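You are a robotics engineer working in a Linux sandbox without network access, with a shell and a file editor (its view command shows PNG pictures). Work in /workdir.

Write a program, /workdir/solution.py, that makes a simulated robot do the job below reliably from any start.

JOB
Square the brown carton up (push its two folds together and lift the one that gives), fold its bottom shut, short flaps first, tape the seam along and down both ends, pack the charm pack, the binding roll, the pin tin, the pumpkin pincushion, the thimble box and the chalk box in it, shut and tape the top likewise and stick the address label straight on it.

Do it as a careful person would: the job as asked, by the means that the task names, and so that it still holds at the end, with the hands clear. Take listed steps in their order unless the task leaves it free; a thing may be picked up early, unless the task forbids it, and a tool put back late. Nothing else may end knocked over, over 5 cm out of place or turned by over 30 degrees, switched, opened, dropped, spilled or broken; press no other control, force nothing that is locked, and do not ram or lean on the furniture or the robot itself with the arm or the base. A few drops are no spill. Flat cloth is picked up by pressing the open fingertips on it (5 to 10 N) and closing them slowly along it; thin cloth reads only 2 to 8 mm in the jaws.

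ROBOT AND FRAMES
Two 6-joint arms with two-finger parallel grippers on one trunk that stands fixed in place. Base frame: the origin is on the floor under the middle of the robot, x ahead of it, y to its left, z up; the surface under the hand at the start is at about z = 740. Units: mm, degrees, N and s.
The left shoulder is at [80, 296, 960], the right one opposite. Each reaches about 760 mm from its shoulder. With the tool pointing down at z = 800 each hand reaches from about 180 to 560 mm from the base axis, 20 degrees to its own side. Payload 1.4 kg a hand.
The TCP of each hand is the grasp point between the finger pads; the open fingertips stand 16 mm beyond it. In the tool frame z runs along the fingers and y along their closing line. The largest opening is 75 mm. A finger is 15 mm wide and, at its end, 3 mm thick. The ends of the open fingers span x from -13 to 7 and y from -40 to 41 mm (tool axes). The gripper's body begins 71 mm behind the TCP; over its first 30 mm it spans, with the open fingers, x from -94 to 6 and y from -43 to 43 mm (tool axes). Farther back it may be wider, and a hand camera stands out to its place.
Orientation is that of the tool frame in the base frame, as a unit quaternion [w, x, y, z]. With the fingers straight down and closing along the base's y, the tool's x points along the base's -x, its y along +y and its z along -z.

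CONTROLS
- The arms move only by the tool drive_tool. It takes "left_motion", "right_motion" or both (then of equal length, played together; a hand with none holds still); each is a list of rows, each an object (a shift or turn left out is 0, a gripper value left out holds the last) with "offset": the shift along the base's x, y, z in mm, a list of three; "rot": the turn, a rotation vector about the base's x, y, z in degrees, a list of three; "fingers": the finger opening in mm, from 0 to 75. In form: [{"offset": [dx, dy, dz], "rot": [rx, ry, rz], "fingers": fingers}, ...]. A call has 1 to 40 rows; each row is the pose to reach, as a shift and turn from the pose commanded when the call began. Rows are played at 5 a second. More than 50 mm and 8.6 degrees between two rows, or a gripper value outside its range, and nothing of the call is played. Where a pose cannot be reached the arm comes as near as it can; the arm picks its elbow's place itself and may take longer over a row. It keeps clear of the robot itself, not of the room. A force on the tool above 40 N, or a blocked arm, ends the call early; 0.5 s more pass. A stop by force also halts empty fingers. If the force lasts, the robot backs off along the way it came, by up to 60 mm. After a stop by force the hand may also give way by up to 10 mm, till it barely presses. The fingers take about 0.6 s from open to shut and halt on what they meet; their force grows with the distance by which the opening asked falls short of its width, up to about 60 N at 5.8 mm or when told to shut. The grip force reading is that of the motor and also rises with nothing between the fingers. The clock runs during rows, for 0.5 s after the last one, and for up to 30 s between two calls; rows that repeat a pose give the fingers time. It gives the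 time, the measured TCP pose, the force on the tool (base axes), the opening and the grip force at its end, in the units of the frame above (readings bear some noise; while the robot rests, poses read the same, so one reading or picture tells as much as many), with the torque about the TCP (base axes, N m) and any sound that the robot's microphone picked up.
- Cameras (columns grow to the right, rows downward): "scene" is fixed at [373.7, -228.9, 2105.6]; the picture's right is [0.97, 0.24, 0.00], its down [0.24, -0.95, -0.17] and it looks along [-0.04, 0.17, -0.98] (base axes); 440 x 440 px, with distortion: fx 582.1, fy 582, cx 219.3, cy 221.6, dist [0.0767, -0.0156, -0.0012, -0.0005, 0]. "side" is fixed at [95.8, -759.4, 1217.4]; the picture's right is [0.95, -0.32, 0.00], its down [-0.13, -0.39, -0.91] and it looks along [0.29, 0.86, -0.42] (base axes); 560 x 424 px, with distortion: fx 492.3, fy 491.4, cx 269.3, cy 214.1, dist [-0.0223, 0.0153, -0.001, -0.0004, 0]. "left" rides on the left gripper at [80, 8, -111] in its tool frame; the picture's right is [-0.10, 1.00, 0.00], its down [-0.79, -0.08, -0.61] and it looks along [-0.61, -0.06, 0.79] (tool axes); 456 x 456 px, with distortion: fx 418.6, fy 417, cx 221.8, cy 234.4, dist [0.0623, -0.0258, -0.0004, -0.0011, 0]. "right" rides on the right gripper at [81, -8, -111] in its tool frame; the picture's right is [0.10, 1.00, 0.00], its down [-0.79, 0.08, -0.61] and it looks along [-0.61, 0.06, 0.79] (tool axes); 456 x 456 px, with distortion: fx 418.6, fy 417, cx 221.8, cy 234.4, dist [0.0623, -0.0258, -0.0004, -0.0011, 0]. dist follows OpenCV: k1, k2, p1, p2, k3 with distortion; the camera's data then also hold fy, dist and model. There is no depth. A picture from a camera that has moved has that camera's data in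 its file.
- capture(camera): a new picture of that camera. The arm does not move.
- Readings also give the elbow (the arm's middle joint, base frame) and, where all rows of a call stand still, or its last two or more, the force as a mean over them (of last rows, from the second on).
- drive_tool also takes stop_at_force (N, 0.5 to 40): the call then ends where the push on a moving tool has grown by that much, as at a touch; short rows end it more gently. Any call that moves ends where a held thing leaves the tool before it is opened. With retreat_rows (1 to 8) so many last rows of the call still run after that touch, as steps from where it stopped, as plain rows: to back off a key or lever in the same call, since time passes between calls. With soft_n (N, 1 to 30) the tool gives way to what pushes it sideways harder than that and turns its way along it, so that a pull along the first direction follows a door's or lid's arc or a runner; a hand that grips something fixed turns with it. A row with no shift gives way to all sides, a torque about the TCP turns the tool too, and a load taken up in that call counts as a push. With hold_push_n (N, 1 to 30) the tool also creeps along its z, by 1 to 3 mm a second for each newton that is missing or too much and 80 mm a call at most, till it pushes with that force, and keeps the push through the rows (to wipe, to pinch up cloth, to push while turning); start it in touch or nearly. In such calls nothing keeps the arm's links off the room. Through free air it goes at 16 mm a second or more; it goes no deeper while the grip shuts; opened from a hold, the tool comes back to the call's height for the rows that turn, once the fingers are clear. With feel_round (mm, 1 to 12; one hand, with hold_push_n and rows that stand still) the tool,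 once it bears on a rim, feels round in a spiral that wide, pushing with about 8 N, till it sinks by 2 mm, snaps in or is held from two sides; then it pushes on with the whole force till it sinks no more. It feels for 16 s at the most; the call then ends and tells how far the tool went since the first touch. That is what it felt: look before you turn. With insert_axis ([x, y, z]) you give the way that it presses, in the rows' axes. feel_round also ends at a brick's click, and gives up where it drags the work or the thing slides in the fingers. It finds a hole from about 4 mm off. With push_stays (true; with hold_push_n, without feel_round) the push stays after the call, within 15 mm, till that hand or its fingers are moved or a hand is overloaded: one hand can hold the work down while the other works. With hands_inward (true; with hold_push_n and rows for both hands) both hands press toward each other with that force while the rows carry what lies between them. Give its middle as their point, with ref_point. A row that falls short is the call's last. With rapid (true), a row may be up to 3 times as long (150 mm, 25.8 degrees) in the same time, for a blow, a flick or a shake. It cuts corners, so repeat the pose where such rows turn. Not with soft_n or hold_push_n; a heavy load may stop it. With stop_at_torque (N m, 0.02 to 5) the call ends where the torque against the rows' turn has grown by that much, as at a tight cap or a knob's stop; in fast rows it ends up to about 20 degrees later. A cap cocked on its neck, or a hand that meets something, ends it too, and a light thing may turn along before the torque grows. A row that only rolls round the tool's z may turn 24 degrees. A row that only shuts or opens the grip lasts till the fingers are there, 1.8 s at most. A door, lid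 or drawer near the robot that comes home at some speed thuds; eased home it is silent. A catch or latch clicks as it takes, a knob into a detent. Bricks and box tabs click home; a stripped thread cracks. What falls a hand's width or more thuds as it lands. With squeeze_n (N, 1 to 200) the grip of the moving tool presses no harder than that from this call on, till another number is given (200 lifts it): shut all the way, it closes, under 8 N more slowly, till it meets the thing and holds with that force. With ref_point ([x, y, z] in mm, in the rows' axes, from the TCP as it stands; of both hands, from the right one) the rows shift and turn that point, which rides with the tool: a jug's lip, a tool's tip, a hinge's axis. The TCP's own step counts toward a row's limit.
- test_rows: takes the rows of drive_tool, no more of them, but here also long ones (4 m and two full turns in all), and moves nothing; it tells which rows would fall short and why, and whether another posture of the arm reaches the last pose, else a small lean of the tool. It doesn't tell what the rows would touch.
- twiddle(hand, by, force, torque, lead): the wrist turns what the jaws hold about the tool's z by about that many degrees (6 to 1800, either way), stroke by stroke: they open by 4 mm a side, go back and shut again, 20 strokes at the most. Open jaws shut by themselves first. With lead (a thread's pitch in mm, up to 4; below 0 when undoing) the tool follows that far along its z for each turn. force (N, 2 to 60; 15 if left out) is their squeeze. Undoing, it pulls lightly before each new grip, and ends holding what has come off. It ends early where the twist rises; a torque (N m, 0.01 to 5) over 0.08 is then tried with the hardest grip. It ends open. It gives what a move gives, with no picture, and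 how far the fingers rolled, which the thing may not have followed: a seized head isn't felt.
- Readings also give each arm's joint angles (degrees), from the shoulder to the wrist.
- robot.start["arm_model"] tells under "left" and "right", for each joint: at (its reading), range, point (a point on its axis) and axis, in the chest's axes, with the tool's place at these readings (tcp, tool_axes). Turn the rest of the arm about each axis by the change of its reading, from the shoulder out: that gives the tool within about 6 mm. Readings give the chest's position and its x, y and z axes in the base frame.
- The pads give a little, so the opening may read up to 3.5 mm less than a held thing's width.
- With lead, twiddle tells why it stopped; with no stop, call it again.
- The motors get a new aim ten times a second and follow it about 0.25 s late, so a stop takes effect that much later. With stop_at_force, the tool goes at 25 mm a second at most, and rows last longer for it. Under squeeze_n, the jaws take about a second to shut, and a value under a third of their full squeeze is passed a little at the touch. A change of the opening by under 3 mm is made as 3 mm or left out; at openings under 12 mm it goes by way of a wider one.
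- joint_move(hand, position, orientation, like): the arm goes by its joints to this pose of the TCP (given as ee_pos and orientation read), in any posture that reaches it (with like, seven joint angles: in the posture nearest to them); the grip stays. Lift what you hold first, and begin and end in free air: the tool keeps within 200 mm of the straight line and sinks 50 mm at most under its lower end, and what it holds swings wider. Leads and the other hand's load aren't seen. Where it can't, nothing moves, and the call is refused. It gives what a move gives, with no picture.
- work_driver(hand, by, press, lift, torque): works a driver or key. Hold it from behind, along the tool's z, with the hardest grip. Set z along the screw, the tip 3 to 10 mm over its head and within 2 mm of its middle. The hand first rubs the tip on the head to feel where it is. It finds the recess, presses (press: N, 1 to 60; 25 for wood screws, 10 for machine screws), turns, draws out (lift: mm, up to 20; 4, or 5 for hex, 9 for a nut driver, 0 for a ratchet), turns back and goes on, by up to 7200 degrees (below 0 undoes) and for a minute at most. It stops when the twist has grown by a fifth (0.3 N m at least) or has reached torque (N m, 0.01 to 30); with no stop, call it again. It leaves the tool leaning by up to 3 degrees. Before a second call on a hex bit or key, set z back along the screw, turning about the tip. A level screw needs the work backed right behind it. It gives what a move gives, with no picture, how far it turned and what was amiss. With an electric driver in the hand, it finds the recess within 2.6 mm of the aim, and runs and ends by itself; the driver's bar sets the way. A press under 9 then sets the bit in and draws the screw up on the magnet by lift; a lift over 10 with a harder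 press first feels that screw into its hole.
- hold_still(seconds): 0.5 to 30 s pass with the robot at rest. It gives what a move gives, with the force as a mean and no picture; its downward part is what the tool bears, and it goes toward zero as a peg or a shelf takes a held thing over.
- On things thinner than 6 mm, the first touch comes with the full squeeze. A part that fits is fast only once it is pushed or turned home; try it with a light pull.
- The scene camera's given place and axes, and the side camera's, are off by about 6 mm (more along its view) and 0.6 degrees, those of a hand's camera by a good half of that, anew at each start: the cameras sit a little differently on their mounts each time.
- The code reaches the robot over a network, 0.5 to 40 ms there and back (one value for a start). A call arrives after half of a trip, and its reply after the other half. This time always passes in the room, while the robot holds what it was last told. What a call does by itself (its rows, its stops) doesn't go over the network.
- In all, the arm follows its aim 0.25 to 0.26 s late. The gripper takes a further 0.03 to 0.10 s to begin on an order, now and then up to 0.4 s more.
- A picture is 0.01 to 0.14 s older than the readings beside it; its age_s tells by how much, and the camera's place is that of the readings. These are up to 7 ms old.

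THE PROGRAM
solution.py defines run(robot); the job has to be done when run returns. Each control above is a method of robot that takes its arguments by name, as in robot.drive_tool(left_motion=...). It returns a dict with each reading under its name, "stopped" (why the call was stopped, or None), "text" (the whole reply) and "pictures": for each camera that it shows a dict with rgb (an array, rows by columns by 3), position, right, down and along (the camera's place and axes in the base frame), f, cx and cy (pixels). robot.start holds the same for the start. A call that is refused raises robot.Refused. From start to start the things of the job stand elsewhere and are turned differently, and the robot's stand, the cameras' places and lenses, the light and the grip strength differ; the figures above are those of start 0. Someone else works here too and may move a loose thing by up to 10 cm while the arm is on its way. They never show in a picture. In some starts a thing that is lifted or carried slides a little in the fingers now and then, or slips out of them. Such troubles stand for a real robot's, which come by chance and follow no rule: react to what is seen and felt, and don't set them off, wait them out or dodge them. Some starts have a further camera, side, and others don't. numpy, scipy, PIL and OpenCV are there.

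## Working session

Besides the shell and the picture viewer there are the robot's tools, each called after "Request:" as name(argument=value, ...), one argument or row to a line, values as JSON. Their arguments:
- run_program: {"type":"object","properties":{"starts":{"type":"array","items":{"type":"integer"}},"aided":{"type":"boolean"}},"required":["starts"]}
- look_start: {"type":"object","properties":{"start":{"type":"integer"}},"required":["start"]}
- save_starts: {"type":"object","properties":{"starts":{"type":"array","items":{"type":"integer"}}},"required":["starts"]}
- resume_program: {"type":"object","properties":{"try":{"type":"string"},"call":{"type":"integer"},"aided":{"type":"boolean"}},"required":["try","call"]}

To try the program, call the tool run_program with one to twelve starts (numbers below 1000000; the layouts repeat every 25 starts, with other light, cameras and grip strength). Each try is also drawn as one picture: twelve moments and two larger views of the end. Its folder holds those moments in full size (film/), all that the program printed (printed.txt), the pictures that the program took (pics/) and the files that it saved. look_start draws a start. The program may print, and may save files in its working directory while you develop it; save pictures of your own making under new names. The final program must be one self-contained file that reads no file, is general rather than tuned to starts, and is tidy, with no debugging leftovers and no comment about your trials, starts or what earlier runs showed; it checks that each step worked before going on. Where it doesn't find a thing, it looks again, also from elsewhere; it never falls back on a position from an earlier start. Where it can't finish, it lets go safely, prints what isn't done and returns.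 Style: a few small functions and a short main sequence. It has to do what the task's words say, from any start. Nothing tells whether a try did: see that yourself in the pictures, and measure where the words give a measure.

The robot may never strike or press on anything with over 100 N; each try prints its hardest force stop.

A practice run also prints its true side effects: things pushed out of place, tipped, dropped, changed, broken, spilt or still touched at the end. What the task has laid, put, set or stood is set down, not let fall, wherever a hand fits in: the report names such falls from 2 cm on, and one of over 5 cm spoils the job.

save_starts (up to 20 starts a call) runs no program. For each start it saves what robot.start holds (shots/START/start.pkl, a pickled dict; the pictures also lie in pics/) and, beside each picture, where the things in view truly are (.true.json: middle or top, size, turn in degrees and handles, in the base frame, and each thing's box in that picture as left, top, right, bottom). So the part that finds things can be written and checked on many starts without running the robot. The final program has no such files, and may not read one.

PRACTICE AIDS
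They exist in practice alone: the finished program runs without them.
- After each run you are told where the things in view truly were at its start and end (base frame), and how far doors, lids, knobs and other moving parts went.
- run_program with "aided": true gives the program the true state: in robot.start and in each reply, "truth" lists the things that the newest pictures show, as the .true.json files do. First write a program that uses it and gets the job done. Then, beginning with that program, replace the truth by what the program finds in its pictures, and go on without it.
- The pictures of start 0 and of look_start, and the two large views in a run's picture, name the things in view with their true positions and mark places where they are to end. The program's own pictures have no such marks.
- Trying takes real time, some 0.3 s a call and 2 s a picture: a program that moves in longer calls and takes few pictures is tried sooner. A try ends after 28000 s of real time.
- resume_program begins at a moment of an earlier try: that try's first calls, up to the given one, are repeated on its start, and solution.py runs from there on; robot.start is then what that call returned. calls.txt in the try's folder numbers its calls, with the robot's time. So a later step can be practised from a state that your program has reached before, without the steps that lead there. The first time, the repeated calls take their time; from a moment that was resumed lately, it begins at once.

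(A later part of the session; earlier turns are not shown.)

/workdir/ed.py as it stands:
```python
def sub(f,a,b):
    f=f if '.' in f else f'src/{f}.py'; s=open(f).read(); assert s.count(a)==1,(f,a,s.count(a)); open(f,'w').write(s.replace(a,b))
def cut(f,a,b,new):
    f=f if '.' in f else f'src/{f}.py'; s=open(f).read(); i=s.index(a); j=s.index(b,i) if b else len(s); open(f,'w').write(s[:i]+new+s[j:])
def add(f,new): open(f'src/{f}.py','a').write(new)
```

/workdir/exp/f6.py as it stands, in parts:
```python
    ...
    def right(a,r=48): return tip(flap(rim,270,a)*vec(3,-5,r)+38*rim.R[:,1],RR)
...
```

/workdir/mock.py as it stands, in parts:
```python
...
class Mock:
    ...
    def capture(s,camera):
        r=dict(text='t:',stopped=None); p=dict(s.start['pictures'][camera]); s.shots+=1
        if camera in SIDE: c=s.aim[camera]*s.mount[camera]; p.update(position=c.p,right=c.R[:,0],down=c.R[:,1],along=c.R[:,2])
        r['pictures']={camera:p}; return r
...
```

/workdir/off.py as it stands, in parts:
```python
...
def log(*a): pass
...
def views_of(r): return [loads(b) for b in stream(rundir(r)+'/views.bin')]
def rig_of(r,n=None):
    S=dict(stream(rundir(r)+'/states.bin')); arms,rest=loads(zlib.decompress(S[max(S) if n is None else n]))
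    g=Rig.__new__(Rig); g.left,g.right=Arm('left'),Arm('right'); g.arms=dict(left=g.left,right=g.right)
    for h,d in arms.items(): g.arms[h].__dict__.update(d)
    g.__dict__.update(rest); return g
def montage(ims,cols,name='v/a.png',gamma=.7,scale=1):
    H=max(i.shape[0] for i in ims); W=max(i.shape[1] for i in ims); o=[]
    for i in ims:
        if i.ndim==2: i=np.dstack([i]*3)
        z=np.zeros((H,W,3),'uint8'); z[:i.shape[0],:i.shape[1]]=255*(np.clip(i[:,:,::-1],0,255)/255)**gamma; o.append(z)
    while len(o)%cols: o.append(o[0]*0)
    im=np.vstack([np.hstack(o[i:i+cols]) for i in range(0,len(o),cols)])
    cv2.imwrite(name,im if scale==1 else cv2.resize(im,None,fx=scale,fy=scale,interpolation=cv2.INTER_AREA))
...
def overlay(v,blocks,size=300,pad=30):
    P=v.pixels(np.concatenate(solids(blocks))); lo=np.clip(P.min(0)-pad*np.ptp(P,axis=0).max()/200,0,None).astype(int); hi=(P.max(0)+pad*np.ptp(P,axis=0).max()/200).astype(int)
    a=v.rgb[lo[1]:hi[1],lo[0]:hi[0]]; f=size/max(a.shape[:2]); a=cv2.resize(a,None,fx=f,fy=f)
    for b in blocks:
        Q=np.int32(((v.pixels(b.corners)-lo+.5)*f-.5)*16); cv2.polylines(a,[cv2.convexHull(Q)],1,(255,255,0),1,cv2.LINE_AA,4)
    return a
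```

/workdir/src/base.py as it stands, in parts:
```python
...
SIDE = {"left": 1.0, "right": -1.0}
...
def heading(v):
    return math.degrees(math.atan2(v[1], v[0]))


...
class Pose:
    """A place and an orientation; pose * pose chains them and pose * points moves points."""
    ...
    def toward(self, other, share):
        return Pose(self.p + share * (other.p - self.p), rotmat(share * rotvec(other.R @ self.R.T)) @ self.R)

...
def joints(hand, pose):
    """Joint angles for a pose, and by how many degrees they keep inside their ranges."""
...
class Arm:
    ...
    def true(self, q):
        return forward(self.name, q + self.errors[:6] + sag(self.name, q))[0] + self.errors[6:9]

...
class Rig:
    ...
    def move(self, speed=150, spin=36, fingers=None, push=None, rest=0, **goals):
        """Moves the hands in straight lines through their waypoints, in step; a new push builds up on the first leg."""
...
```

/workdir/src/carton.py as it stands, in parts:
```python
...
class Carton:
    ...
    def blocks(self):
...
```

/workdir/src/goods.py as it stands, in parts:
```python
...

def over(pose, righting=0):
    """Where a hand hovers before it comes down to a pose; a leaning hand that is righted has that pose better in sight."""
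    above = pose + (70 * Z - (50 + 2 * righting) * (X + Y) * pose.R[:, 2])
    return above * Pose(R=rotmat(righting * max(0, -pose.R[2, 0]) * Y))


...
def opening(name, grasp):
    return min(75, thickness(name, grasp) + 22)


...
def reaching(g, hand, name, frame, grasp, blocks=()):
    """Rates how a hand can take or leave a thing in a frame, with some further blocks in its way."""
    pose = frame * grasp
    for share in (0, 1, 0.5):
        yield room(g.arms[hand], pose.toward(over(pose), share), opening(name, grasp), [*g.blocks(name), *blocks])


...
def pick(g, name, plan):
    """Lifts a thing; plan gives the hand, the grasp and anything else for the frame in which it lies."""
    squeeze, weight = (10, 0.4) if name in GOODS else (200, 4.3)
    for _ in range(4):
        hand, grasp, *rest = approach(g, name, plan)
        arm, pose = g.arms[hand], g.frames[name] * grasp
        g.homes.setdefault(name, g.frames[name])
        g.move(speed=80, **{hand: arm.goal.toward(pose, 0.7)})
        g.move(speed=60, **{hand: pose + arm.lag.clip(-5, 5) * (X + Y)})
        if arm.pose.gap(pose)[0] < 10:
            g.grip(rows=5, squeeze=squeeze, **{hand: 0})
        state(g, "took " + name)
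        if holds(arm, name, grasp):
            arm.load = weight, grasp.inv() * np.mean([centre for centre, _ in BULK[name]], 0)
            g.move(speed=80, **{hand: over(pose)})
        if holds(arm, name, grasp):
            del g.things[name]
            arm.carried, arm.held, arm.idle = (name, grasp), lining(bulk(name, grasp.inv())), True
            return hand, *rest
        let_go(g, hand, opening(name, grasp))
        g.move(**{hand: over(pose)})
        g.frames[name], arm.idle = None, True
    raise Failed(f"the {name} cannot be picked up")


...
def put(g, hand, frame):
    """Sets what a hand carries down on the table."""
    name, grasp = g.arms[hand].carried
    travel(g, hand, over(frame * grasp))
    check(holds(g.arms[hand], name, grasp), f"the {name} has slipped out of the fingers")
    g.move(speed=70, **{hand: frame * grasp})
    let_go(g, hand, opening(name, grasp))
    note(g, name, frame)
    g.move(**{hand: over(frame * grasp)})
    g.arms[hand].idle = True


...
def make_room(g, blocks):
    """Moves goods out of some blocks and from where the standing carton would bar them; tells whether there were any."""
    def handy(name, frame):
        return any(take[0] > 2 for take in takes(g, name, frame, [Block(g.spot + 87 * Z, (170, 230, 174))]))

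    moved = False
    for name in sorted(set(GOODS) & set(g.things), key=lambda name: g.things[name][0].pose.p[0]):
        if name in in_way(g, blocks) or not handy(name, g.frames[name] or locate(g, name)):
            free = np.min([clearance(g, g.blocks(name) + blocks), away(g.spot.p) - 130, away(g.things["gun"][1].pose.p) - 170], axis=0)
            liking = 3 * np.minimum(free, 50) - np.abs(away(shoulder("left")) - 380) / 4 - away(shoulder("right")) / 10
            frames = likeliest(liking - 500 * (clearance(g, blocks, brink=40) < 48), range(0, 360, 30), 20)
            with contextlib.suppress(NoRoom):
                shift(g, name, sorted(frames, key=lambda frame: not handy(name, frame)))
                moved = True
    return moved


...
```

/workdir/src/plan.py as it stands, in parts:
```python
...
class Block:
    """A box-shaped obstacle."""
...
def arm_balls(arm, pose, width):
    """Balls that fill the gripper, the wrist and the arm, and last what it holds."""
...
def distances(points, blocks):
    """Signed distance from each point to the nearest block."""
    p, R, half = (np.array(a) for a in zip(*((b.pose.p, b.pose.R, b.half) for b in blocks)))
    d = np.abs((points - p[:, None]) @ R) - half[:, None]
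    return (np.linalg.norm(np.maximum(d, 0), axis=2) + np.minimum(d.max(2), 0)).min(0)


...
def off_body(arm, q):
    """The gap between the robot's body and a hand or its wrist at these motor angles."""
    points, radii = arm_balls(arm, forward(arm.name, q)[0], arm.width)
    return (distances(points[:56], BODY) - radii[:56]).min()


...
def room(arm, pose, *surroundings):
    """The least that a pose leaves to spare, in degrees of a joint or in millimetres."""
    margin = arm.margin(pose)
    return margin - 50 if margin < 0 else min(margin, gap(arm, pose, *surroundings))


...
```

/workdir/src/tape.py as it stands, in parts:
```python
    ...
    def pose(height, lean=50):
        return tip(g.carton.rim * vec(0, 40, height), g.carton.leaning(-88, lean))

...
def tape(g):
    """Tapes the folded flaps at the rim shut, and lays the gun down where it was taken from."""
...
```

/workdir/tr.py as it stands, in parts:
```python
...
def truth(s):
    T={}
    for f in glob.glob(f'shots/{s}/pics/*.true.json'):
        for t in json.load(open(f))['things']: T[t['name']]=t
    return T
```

```bash
cd /workdir && cat > /tmp/a.py <<'E'
exec(open('/workdir/off.py').read())
r='099_168'; V=views_of(r); ims=[]
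for v in V:
    if 75<=v.n<=135 and 'charm pack' in v.truth:
        t=v.truth['charm pack']; print(v.n,v.name,np.round(t['centre']),t['tilt'],[ (k[:5],np.round(x['centre'])[:2].tolist()) for k,x in v.truth.items() if k in('chalk box','pumpkin pincushion')])
        if v.name!='left': ims.append(overlay(v,[Block(Pose(t['centre']),(200,200,1))],260,0))
montage(ims[:8],4)
E
python3 /tmp/a.py
```

```text
78 left [260. -40. 752.] 0 [('pumpk', [374.0, 173.0]), ('chalk', [537.0, -34.0])]
81 right [260. -40. 752.] 0 [('pumpk', [374.0, 173.0]), ('chalk', [537.0, -34.0])]
82 scene [260. -40. 752.] 0 [('pumpk', [374.0, 173.0]), ('chalk', [537.0, -34.0])]
85 scene [260. -40. 752.] 0 [('pumpk', [374.0, 173.0]), ('chalk', [537.0, -34.0])]
87 right [260. -40. 752.] 0 [('pumpk', [374.0, 173.0]), ('chalk', [537.0, -34.0])]
101 left [392.  85. 752.] 0 [('pumpk', [374.0, 173.0]), ('chalk', [537.0, -34.0])]
105 right [392.  85. 752.] 0 [('pumpk', [374.0, 173.0]), ('chalk', [537.0, -34.0])]
106 scene [392.  85. 752.] 0 [('pumpk', [374.0, 173.0]), ('chalk', [537.0, -34.0])]
109 scene [392.  85. 752.] 0 [('pumpk', [374.0, 173.0]), ('chalk', [537.0, -34.0])]
111 right [392.  85. 752.] 0 [('pumpk', [374.0, 173.0]), ('chalk', [537.0, -34.0])]
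125 left [411. 112. 767.] 90 [('pumpk', [374.0, 173.0]), ('chalk', [460.0, 131.0])]
129 right [411. 112. 767.] 90 [('pumpk', [374.0, 173.0]), ('chalk', [460.0, 131.0])]
130 scene [411. 112. 767.] 90 [('pumpk', [374.0, 173.0]), ('chalk', [460.0, 131.0])]
133 left [411. 112. 767.] 90 [('pumpk', [374.0, 173.0]), ('chalk', [460.0, 131.0])]
134 scene [411. 112. 767.] 90 [('pumpk', [374.0, 173.0]), ('chalk', [460.0, 131.0])]
```

View /workdir/v/a.png

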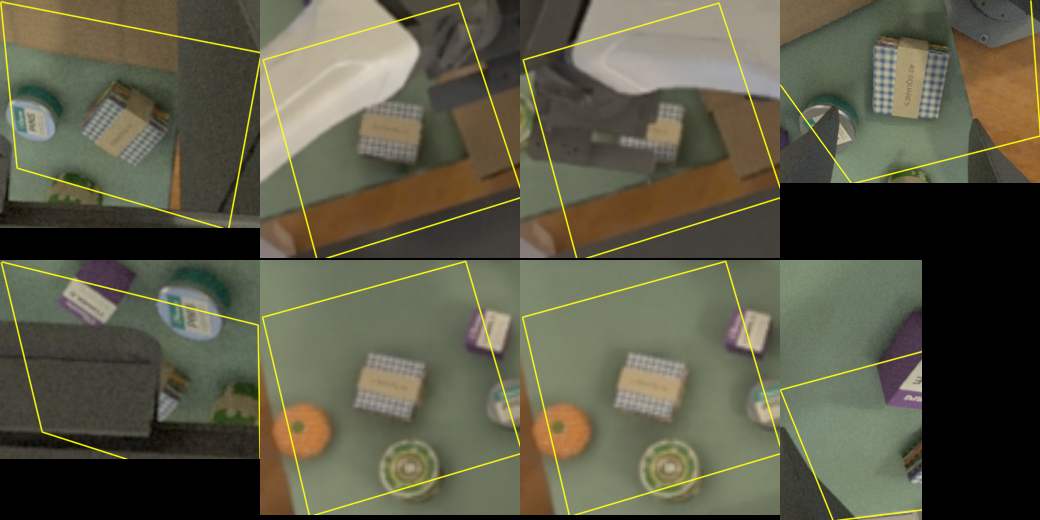

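```bash
cd /workdir && cat > /tmp/a.py <<'E'
exec(open('/workdir/off.py').read())
prev=None
for n in range(113,126):
    g=rig_of('099_168',n)
    if prev is not None:
        for h in SIDE:
            a,b=prev.arms[h],g.arms[h]
            best_=(1e9,)
            for s in np.linspace(0,1,12):
                q=a.q*(1-s)+b.q*s
                P,r=arm_balls(b,b.true(q),max(a.width,b.width))
                d=distances(P,g.things['charm pack'])-r
                if d.min()<best_[0]: best_=(d.min(),d.argmin(),s,P[d.argmin()])
            if best_[0]<60: print(n,h,'%.0f ball %d at %.1f'%best_[:3],np.round(best_[3]),np.round(b.pose.p),np.round(b.pose.R[:,2],2),np.round(b.pose.R[:,0],2),'lag',np.round(b.lag),np.round(b.force),b.width)
    prev=g
print(np.round(g.things['charm pack'][0].pose.p),heading(g.things['charm pack'][0].pose.R[:,0]))
E
python3 /tmp/a.py; sed -n '114,126p' runs/099_start168/calls.txt | tr '\n' ';'
```

```text
117 right 47 ball 66 at 0.9 [428.  93. 821.] [433. 114. 837.] [ 0.4  0.2 -0.9] [-0.8 -0.4 -0.5] lag [-1.  1. -3.] [-0. -1.  0.] 41.4
118 right 36 ball 15 at 1.0 [462. 104. 786.] [455. 132. 770.] [ 0.4  0.3 -0.9] [-0.7 -0.4 -0.5] lag [-2. -4. -5.] [1. 2. 1.] 41.4
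119 right 36 ball 15 at 1.0 [462. 103. 786.] [455. 132. 770.] [ 0.4  0.3 -0.9] [-0.7 -0.4 -0.5] lag [-1. -4. -5.] [0. 1. 0.] 41.4
120 right 36 ball 50 at 1.0 [339.  64. 820.] [454. 130. 767.] [ 0.4  0.2 -0.9] [-0.8 -0.4 -0.5] lag [-0. -2. -2.] [-0.  1.  0.] 64.4
121 right 36 ball 50 at 0.0 [339.  64. 820.] [433. 114. 830.] [ 0.4  0.2 -0.9] [-0.8 -0.4 -0.5] lag [-1.  2.  5.] [-4. -4. -0.] 64.4
122 right 56 ball 3 at 0.0 [454.  87. 814.] [ 232. -480.  989.] [-0. -0. -1.] [-0.9  0.5  0. ] lag [-1.  0.  1.] [ 1. -0.  0.] 64.4
[388.  84. 752.] 59.99999999999999
114 214.3 s drive_tool;115 217.7 s drive_tool;116 219.6 s drive_tool;117 221.6 s drive_tool;118 223.8 s drive_tool;119 224.9 s drive_tool;120 226.4 s drive_tool;121 227.9 s drive_tool;122 233.5 s drive_tool;123 238.7 s drive_tool;124 239.7 s hold_still;125 239.7 s capture;126 245.0 s drive_tool;
```

```bash
cd /workdir && cat exp/go; cp solution.py /tmp/sol_dev.py; cat > solution.py <<'E'
def run(robot):
    for c in ("scene","right"):
        r=robot.capture(camera=c)
        print(c,[(t['name'],t['centre'],t['yaw'],t['tilt']) for t in r['truth'] if t['name'] in('charm pack','chalk box')])
E
```

```text
#!/bin/bash
# exp/go 'statements' [@RUN_START:CALL]
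cd /workdir; cat > exp/cur.py <<F

def run(robot):
    g = Rig(robot)
    try: $1
    except Failed as e: log('FAILED', e); side(g)
    log('END', DEV.n); keep(g)
F
./mk exp/cur.py $2
```

Request:
resume_program(
  try="099_start168",
  call=117,
  aided=true,
)

```text
start 168: the program ran to its end; ended at 222 s after 2 calls; force stops 0; side effects: order chalk is still touched; picture: runs/100_start168/film.png
truly, at the start (base frame, mm): brown carton middle [317.0, -196.0, 742.0], turned -86.0 degrees; charm pack middle [260.0, -40.0, 752.0], turned -27.0 degrees; brown carton inside top [272.0, -199.0, 813.0], turned -86.0 degrees; binding roll middle [306.0, 85.0, 759.0], turned 108.0 degrees; pin tin middle [343.0, -21.0, 750.0], turned -87.0 degrees; pumpkin pincushion middle [374.0, 173.0, 756.0], turned 48.0 degrees; thimble box middle [416.0, -17.0, 756.0], turned -31.0 degrees; chalk box middle [537.0, -34.0, 750.0], turned 61.0 degrees; address label middle [592.0, 107.0, 815.0], turned -105.0 degrees; brown carton back wall middle [326.0, -336.0, 751.0], turned to 178.0 degrees (shut 90.0, open 0.0); brown carton back top flap middle [412.0, -330.0, 751.0], turned to 0.0 degrees (shut 90.0, open 0.0); brown carton right wall middle [328.0, -366.0, 744.0], turned to 2.0 degrees (shut 90.0, open 0.0); brown carton back bottom flap middle [240.0, -342.0, 751.0], turned to 0.0 degrees (shut 90.0, open 0.0); brown carton right top flap middle [410.0, -361.0, 744.0], turned to -0.0 degrees (shut 90.0, open 0.0); brown carton right bottom flap middle [245.0, -371.0, 744.0], turned to -0.0 degrees (shut 90.0, open 0.0); brown carton left wall middle [315.0, -166.0, 748.0], turned to 2.0 degrees (shut 90.0, open 0.0)
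truly, at the end (base frame, mm): brown carton middle [317.0, -196.0, 742.0], turned -86.0 degrees; charm pack middle [392.0, 85.0, 752.0], turned -31.0 degrees; brown carton inside top [272.0, -199.0, 813.0], turned -86.0 degrees; binding roll middle [306.0, 85.0, 759.0], turned 108.0 degrees; pin tin middle [343.0, -21.0, 750.0], turned -87.0 degrees; pumpkin pincushion middle [374.0, 173.0, 756.0], turned 48.0 degrees; thimble box middle [416.0, -17.0, 756.0], turned -31.0 degrees; chalk box middle [436.0, 115.0, 818.0], turned 31.0 degrees; address label middle [592.0, 107.0, 815.0], turned -105.0 degrees; label feeder middle [628.0, 97.0, 777.0], turned -105.0 degrees; brown carton left top flap middle [397.0, -161.0, 748.0], turned to 0.0 degrees (shut 90.0, open 0.0); brown carton left wall middle [315.0, -166.0, 748.0], turned to 2.0 degrees (shut 90.0, open 0.0); brown carton front top flap middle [403.0, -191.0, 742.0], turned to 0.0 degrees (shut 90.0, open 0.0); brown carton left bottom flap middle [233.0, -172.0, 748.0], turned to 0.0 degrees (shut 90.0, open 0.0); brown carton front bottom flap middle [231.0, -202.0, 742.0], turned to 0.0 degrees (shut 90.0, open 0.0)
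truly, parts that move: brown carton back wall turns from 90 (shut) to 0 (open) degrees: 178 at the start, 178 to 178 on the way, 178 at the end; brown carton back top flap turns from 90 (shut) to 0 (open) degrees: 0 at the start, 0 to 0 on the way, 0 at the end; brown carton right wall turns from 90 (shut) to 0 (open) degrees: 2 at the start, 2 to 2 on the way, 2 at the end; brown carton back bottom flap turns from 90 (shut) to 0 (open) degrees: 0 at the start, 0 to 0 on the way, 0 at the end; brown carton right top flap turns from 90 (shut) to 0 (open) degrees: -0 at the start, -0 to -0 on the way, -0 at the end; brown carton right bottom flap turns from 90 (shut) to 0 (open) degrees: -0 at the start, -0 to -0 on the way, -0 at the end; brown carton left wall turns from 90 (shut) to 0 (open) degrees: 2 at the start, 2 to 2 on the way, 2 at the end; brown carton left top flap turns from 90 (shut) to 0 (open) degrees: 0 at the start, 0 to 0 on the way, 0 at the end
scene [('charm pack', [392.0, 85.0, 752.0], -31.0, 0), ('chalk box', [436.0, 115.0, 818.0], 31.0, 1)]
right [('charm pack', [392.0, 85.0, 752.0], -31.0, 0), ('chalk box', [436.0, 115.0, 818.0], 31.0, 1)]
```

Request:
resume_program(
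  try="099_start168",
  call=122,
  aided=true,
)

```text
start 168: the program ran to its end; ended at 234 s after 2 calls; force stops 0; side effects: none; picture: runs/101_start168/film.png
truly, at the start (base frame, mm): brown carton middle [317.0, -196.0, 742.0], turned -86.0 degrees; charm pack middle [260.0, -40.0, 752.0], turned -27.0 degrees; brown carton inside top [272.0, -199.0, 813.0], turned -86.0 degrees; binding roll middle [306.0, 85.0, 759.0], turned 108.0 degrees; pin tin middle [343.0, -21.0, 750.0], turned -87.0 degrees; pumpkin pincushion middle [374.0, 173.0, 756.0], turned 48.0 degrees; thimble box middle [416.0, -17.0, 756.0], turned -31.0 degrees; chalk box middle [537.0, -34.0, 750.0], turned 61.0 degrees; address label middle [592.0, 107.0, 815.0], turned -105.0 degrees; brown carton back wall middle [326.0, -336.0, 751.0], turned to 178.0 degrees (shut 90.0, open 0.0); brown carton back top flap middle [412.0, -330.0, 751.0], turned to 0.0 degrees (shut 90.0, open 0.0); brown carton right wall middle [328.0, -366.0, 744.0], turned to 2.0 degrees (shut 90.0, open 0.0); brown carton back bottom flap middle [240.0, -342.0, 751.0], turned to 0.0 degrees (shut 90.0, open 0.0); brown carton right top flap middle [410.0, -361.0, 744.0], turned to -0.0 degrees (shut 90.0, open 0.0); brown carton right bottom flap middle [245.0, -371.0, 744.0], turned to -0.0 degrees (shut 90.0, open 0.0); brown carton left wall middle [315.0, -166.0, 748.0], turned to 2.0 degrees (shut 90.0, open 0.0)
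truly, at the end (base frame, mm): charm pack middle [411.0, 112.0, 767.0], turned -47.0 degrees; brown carton inside top [272.0, -199.0, 813.0], turned -86.0 degrees; binding roll middle [306.0, 85.0, 759.0], turned 108.0 degrees; pin tin middle [343.0, -21.0, 750.0], turned -87.0 degrees; pumpkin pincushion middle [374.0, 173.0, 756.0], turned 48.0 degrees; thimble box middle [416.0, -17.0, 756.0], turned -31.0 degrees; chalk box middle [460.0, 131.0, 750.0], turned 31.0 degrees; address label middle [592.0, 107.0, 815.0], turned -105.0 degrees; brown carton right bottom flap middle [245.0, -371.0, 744.0], turned to -0.0 degrees (shut 90.0, open 0.0); brown carton back bottom flap middle [240.0, -342.0, 751.0], turned to 0.0 degrees (shut 90.0, open 0.0); brown carton right wall middle [328.0, -366.0, 744.0], turned to 2.0 degrees (shut 90.0, open 0.0); brown carton back wall middle [326.0, -336.0, 751.0], turned to 178.0 degrees (shut 90.0, open 0.0); red tape gun middle [438.0, -536.0, 769.0], turned 15.0 degrees; brown carton right top flap middle [410.0, -361.0, 744.0], turned to -0.0 degrees (shut 90.0, open 0.0); brown carton back top flap middle [412.0, -330.0, 751.0], turned to 0.0 degrees (shut 90.0, open 0.0); swift arm middle [418.0, -693.0, 748.0], turned 0.0 degrees
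truly, parts that move: brown carton back wall turns from 90 (shut) to 0 (open) degrees: 178 at the start, 178 to 178 on the way, 178 at the end; brown carton back top flap turns from 90 (shut) to 0 (open) degrees: 0 at the start, 0 to 0 on the way, 0 at the end; brown carton right wall turns from 90 (shut) to 0 (open) degrees: 2 at the start, 2 to 2 on the way, 2 at the end; brown carton back bottom flap turns from 90 (shut) to 0 (open) degrees: 0 at the start, 0 to 0 on the way, 0 at the end; brown carton right top flap turns from 90 (shut) to 0 (open) degrees: -0 at the start, -0 to -0 on the way, -0 at the end; brown carton right bottom flap turns from 90 (shut) to 0 (open) degrees: -0 at the start, -0 to -0 on the way, -0 at the end; brown carton left wall turns from 90 (shut) to 0 (open) degrees: 2 at the start, 2 to 2 on the way, 2 at the end; brown carton left top flap turns from 90 (shut) to 0 (open) degrees: 0 at the start, 0 to 0 on the way, 0 at the end
scene [('charm pack', [411.0, 112.0, 767.0], -47.0, 90), ('chalk box', [460.0, 131.0, 750.0], 31.0, 0)]
right [('charm pack', [411.0, 112.0, 767.0], -47.0, 90), ('chalk box', [460.0, 131.0, 750.0], 31.0, 0)]
```

```bash
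cd /workdir && cat > /tmp/a.py <<'E'
exec(open('/workdir/off.py').read())
for n in range(121,126):
    g=rig_of('099_168',n); a=g.left
    print(n,np.round(a.pose.p),np.round(a.pose.R[:,2],2),np.round(a.q),np.round(a.force))
E
python3 /tmp/a.py; ls runs/101_start168/pics
```

```text
121 [230. 480. 990.] [ 0. -0. -1.] [-44.   4.  99.  76.  92. -13.] [-0. -0.  1.]
122 [230. 480. 990.] [ 0. -0. -1.] [-44.   4.  99.  76.  92. -13.] [ 0.  0. -1.]
123 [290. -94. 917.] [ 0.1 -0.3 -0.9] [ 63.  32.  78.  48.  91. -26.] [0. 1. 0.]
124 [290. -94. 917.] [ 0.1 -0.3 -0.9] [ 63.  32.  78.  48.  91. -26.] [-1.  0.  0.]
125 [290. -94. 917.] [ 0.1 -0.3 -0.9] [ 63.  32.  78.  48.  91. -26.] [-1.  0.  0.]
152_scene.json
152_scene.png
153_right.json
153_right.png
```

Request:
resume_program(
  try="099_start168",
  call=118,
  aided=true,
)

```text
start 168: the program ran to its end; ended at 224 s after 2 calls; force stops 0; side effects: order chalk is still touched; picture: runs/102_start168/film.png
truly, at the start (base frame, mm): brown carton middle [317.0, -196.0, 742.0], turned -86.0 degrees; charm pack middle [260.0, -40.0, 752.0], turned -27.0 degrees; brown carton inside top [272.0, -199.0, 813.0], turned -86.0 degrees; binding roll middle [306.0, 85.0, 759.0], turned 108.0 degrees; pin tin middle [343.0, -21.0, 750.0], turned -87.0 degrees; pumpkin pincushion middle [374.0, 173.0, 756.0], turned 48.0 degrees; thimble box middle [416.0, -17.0, 756.0], turned -31.0 degrees; chalk box middle [537.0, -34.0, 750.0], turned 61.0 degrees; address label middle [592.0, 107.0, 815.0], turned -105.0 degrees; brown carton back wall middle [326.0, -336.0, 751.0], turned to 178.0 degrees (shut 90.0, open 0.0); brown carton back top flap middle [412.0, -330.0, 751.0], turned to 0.0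 degrees (shut 90.0, open 0.0); brown carton right wall middle [328.0, -366.0, 744.0], turned to 2.0 degrees (shut 90.0, open 0.0); brown carton back bottom flap middle [240.0, -342.0, 751.0], turned to 0.0 degrees (shut 90.0, open 0.0); brown carton right top flap middle [410.0, -361.0, 744.0], turned to -0.0 degrees (shut 90.0, open 0.0); brown carton right bottom flap middle [245.0, -371.0, 744.0], turned to -0.0 degrees (shut 90.0, open 0.0); brown carton left wall middle [315.0, -166.0, 748.0], turned to 2.0 degrees (shut 90.0, open 0.0)
truly, at the end (base frame, mm): charm pack middle [411.0, 112.0, 768.0], turned -47.0 degrees; brown carton inside top [272.0, -199.0, 813.0], turned -86.0 degrees; binding roll middle [306.0, 85.0, 759.0], turned 108.0 degrees; pin tin middle [343.0, -21.0, 750.0], turned -87.0 degrees; pumpkin pincushion middle [374.0, 173.0, 756.0], turned 48.0 degrees; thimble box middle [416.0, -17.0, 756.0], turned -31.0 degrees; chalk box middle [461.0, 131.0, 750.0], turned 31.0 degrees; address label middle [592.0, 107.0, 815.0], turned -105.0 degrees; label feeder middle [628.0, 97.0, 777.0], turned -105.0 degrees; brown carton left top flap middle [397.0, -161.0, 748.0], turned to 0.0 degrees (shut 90.0, open 0.0); brown carton front top flap middle [403.0, -191.0, 742.0], turned to 0.0 degrees (shut 90.0, open 0.0); brown carton left wall middle [315.0, -166.0, 748.0], turned to 2.0 degrees (shut 90.0, open 0.0); brown carton left bottom flap middle [233.0, -172.0, 748.0], turned to 0.0 degrees (shut 90.0, open 0.0); brown carton front bottom flap middle [231.0, -202.0, 742.0], turned to 0.0 degrees (shut 90.0, open 0.0)
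truly, parts that move: brown carton back wall turns from 90 (shut) to 0 (open) degrees: 178 at the start, 178 to 178 on the way, 178 at the end; brown carton back top flap turns from 90 (shut) to 0 (open) degrees: 0 at the start, 0 to 0 on the way, 0 at the end; brown carton right wall turns from 90 (shut) to 0 (open) degrees: 2 at the start, 2 to 2 on the way, 2 at the end; brown carton back bottom flap turns from 90 (shut) to 0 (open) degrees: 0 at the start, 0 to 0 on the way, 0 at the end; brown carton right top flap turns from 90 (shut) to 0 (open) degrees: -0 at the start, -0 to -0 on the way, -0 at the end; brown carton right bottom flap turns from 90 (shut) to 0 (open) degrees: -0 at the start, -0 to -0 on the way, -0 at the end; brown carton left wall turns from 90 (shut) to 0 (open) degrees: 2 at the start, 2 to 2 on the way, 2 at the end; brown carton left top flap turns from 90 (shut) to 0 (open) degrees: 0 at the start, 0 to 0 on the way, 0 at the end
scene [('charm pack', [411.0, 112.0, 768.0], -47.0, 90), ('chalk box', [461.0, 131.0, 750.0], 31.0, 0)]
right [('charm pack', [411.0, 112.0, 768.0], -47.0, 90), ('chalk box', [461.0, 131.0, 750.0], 31.0, 0)]
```

```bash
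cd /workdir && python3 - <<'E'
import cv2,glob,numpy as np
a=[cv2.imread(glob.glob('runs/%s_start168/pics/*right.png'%r)[0]) for r in ('100','102')]
cv2.imwrite('v/a.png',np.hstack(a))
E
```

```text
(no output)
```

View /workdir/v/a.png

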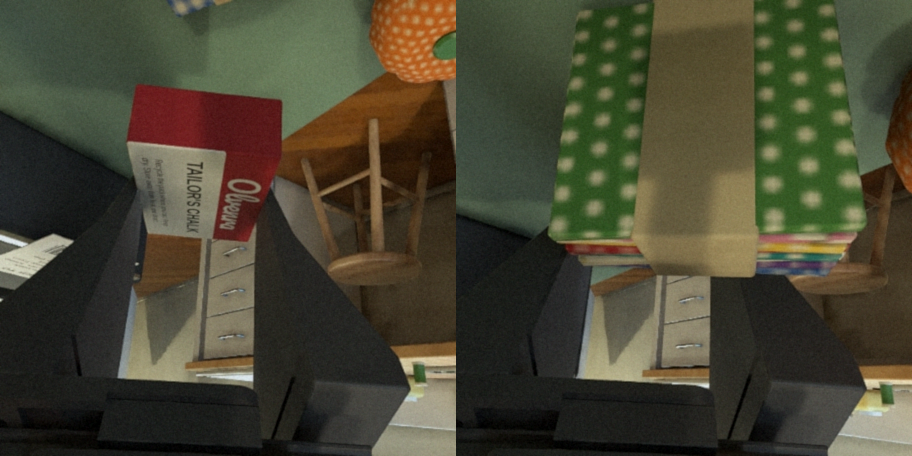

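```bash
cd /workdir && cat > /tmp/a.py <<'E'
exec(open('/workdir/off.py').read())
for r,ns in (('099_179',range(180,186)),('099_178',())):
  for n in ns:
    g=rig_of(r,n); a=g.right
    print(n,np.round(a.aim.p),np.round(joints('right',a.aim)[0],1),np.round(a.motors,1),'%.0f'%off_body(a,joints('right',a.aim)[0]),a.width,np.round(a.force),np.round(a.lag))
for s in (170,171,172,173,174,175,177,178):
    L=open('runs/099_start%d/log.txt'%s).read(); n=int(re.search(r'#(\d+) gripped',L)[1])+1; g=rig_of('099_%d'%s,n); a=g.right
    print(s,re.search(r'\nstand .*',L)[0][1:],np.round(a.aim.p),np.round(joints('right',a.aim)[0],1),'%.0f'%off_body(a,joints('right',a.aim)[0]))
E
python3 /tmp/a.py
```

```text
180 [ 444.  -99. 1007.] [ 42.7   4.4 113.8  15.5 117.5 -65.5] [ 42.7   4.5 113.8  14.9 117.5 -65.3] 196 2.7 [-0. -0. -1.] [-1. -1. -0.]
181 [ 444.  -99. 1007.] [ 42.7   4.4 113.8  15.5 117.5 -65.5] [ 42.7   4.5 113.8  14.9 117.5 -65.3] 196 2.7 [-0. -0. -1.] [-1. -1. -0.]
182 [ 442. -192. 1009.] [  20.6    7.1   93.9   59.4   86.6 -103.3] [  20.7    6.5   93.3   57.7   86.1 -102.9] 240 2.7 [2. 0. 3.] [ -8.  -5. -11.]
183 [ 442. -192. 1009.] [  20.6    7.1   93.9   59.4   86.6 -103.3] [  20.7    6.4   93.1   57.4   86.  -102.8] 234 34.6 [-1.  0. -1.] [0. 0. 0.]
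184 [ 450. -186. 1021.] [  20.7    6.4   93.1   57.4   85.9 -102.8] [  20.5    4.3   96.9   53.1   85.4 -102.6] 246 34.6 [-3.  0. -2.] [-1. -0.  3.]
185 [ 450. -186. 1021.] [  20.7    6.4   93.1   57.4   85.9 -102.8] [  20.5    4.5   96.7   53.2   85.4 -102.6] 246 34.6 [ 0.  0. -0.] [-1. -0.  3.]
170 stand r 40 -10 -1 13.8 [ 438. -190. 1008.] [ 25.7   5.5  98.1  55.3  97.6 -99.1] 226
171 stand r 30 -10 -1 18.4 [ 437. -192. 1001.] [ 24.7   7.2  96.7  57.3  95.6 -99.6] 225
172 stand r 30 -10 -1 15.7 [ 446. -191. 1007.] [ 25.1   7.6  95.8  55.6  97.3 -96.8] 234
173 stand r 40 0 -1 12.5 [ 441. -197. 1011.] [  19.5    5.9   95.    58.9   85.8 -104.2] 240
174 stand r 30 -10 -1 18.8 [ 436. -190. 1004.] [ 25.3   5.7  98.4  55.   95.9 -95.8] 226
175 stand r 50 0 -1 10.0 [ 443. -158.  999.] [ 26.6  14.8  85.8  65.   90.6 -99.7] 237
177 stand r 30 -10 -1 16.3 [ 445. -185. 1007.] [  26.4    8.3   95.2   57.    98.8 -101.7] 228
178 stand r 30 -10 -1 18.8 [ 447. -185. 1013.] [ 25.7   6.1  97.3  53.   97.3 -96.7] 235
```

```bash
cd /workdir && cat > /tmp/e.py <<'E'
from ed import *
T='src/things.py'; C='src/carton.py'; G='src/goods.py'; P='src/tape.py'; M='src/main.py'
sub(G,'''    for share in (0, 1, 0.5):
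        yield room(g.arms[hand], pose.toward(over(pose), share), opening(name, grasp), [*g.blocks(name), *blocks])
''','''    for each in (pose, over(pose), pose + LIFT, pose.toward(over(pose), 0.5)):
        yield room(g.arms[hand], each, opening(name, grasp), [*g.blocks(name), *blocks])
''')
sub(G,'''def over(pose, righting=0):''','''LIFT = 35 * Z  # so far a thing goes straight up and down, past its neighbours


def over(pose, righting=0):''')
sub(G,'''            g.move(speed=80, **{hand: over(pose)})
        if holds''','''            g.move(speed=80, **{hand: [pose + LIFT, over(pose)]})
        if holds''')
sub(G,'g.move(speed=70, **{hand: frame * grasp})','g.move(speed=70, **{hand: [frame * grasp + LIFT, frame * grasp]})')
sub(G,'liking = 3 * np.minimum(free, 50)','liking = 3 * np.minimum(free, 56)')
E
python3 /tmp/e.py && ./mk && cp solution.py /tmp/sol_dev.py; (timeout 3000 python3 -u dry.py 'steps(g,1,17,tries=False)' > /tmp/dry.txt 2>&1; echo done >> /tmp/dry.txt) & sleep 570; cat /tmp/dry.txt
```

```text
(no output)
```

```bash
cd /workdir; cat /tmp/dry.txt; pgrep -f dry.py | wc -l; python3 - <<'E'
import glob,re
# all slips so far: which thing, in what call type
for f in sorted(glob.glob('runs/09[3-9]_*/log.txt')):
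    L=open(f).read().split('\n')
    for i,l in enumerate(L):
        if 'held thing left' in l:
            n=int(re.search(r'#(\d+)',l)[1]); p=[x for x in L[:i] if ' took ' in x or 'gripped' in x]
            m=re.search(r'#(\d+) (took \w+|gripped)',p[-1]) if p else None
            print(f[14:17],m[2][5:9] if m else '?','+%d'%(n-int(m[1])) if m else '','r'+re.search(r'row (\d+)',l)[1],'T' if 'thud' in l else '',end=' | ')
E
```

```text
low: 0: stow charm 18 0 0 -2 0 1 | 1: stow charm 18 0 0 -2 0 1 | 2: stow charm 18 0 0 -2 0 1 | 3: stow charm 18 0 0 -2 0 1 | 4: stow charm 18 0 0 -2 0 1 | 5: stow charm 18 0 0 -2 0 1 | 6: shift pumpk r [460 252] -11 | 7: shift charm r [412 252] -3 | 8: stow charm 18 0 0 -2 0 1 | 9: stow charm 18 0 0 -2 0 1 | 10: stow charm 18 0 0 -2 0 1 | 11: stow charm 18 0 0 -2 0 1 | 12: stow charm 18 0 0 -2 0 1 | 13: stow charm 18 0 0 -2 0 1 | 14: stow charm 18 0 0 -2 0 1 | 15: shift thimb l [460 108] -1 | 16: stow charm 18 0 0 -2 0 1 | 17: stow charm 18 0 0 -2 0 1 | 18: stow charm 18 0 0 -2 0 1 | 19: TIGHT drag:27 rbody -2 | 20: stow charm 18 0 0 -2 0 1 | 21: stow charm 18 0 0 -2 0 1 | 22: TIGHT raise_fold:20 rJ -6 | 23: shift chalk l [340 252] -1 | 24: stow charm 18 0 0 -2 0 1 | 
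max s/calls/pics/cpu [1131  464   93  155]
done
0
105 gun +1 r7  | 110 gun +1 r6  | 110 gun +1 r7  | 114 char +1 r7  | 114 char +2 r9  | 118 pin +1 r7  | 126 gun +1 r7  | 127 gun +1 r6  | 127 gun +3 r8  | 128 gun +1 r7  | 128 gun +2 r2  | 130 pin +1 r7  | 137 gun +1 r7  | 143 gun +27 r24 T | 146 chal +2 r6  | 149 pump +2 r9 T | 159 bind +2 r9 T | 163 char +1 r7  | 170 char +1 r7  | 175 pin +1 r7  | 176 pin +1 r7  | 176 chal +1 r7  | 176 gun +1 r7  | 178 pin +3 r7  | 
```

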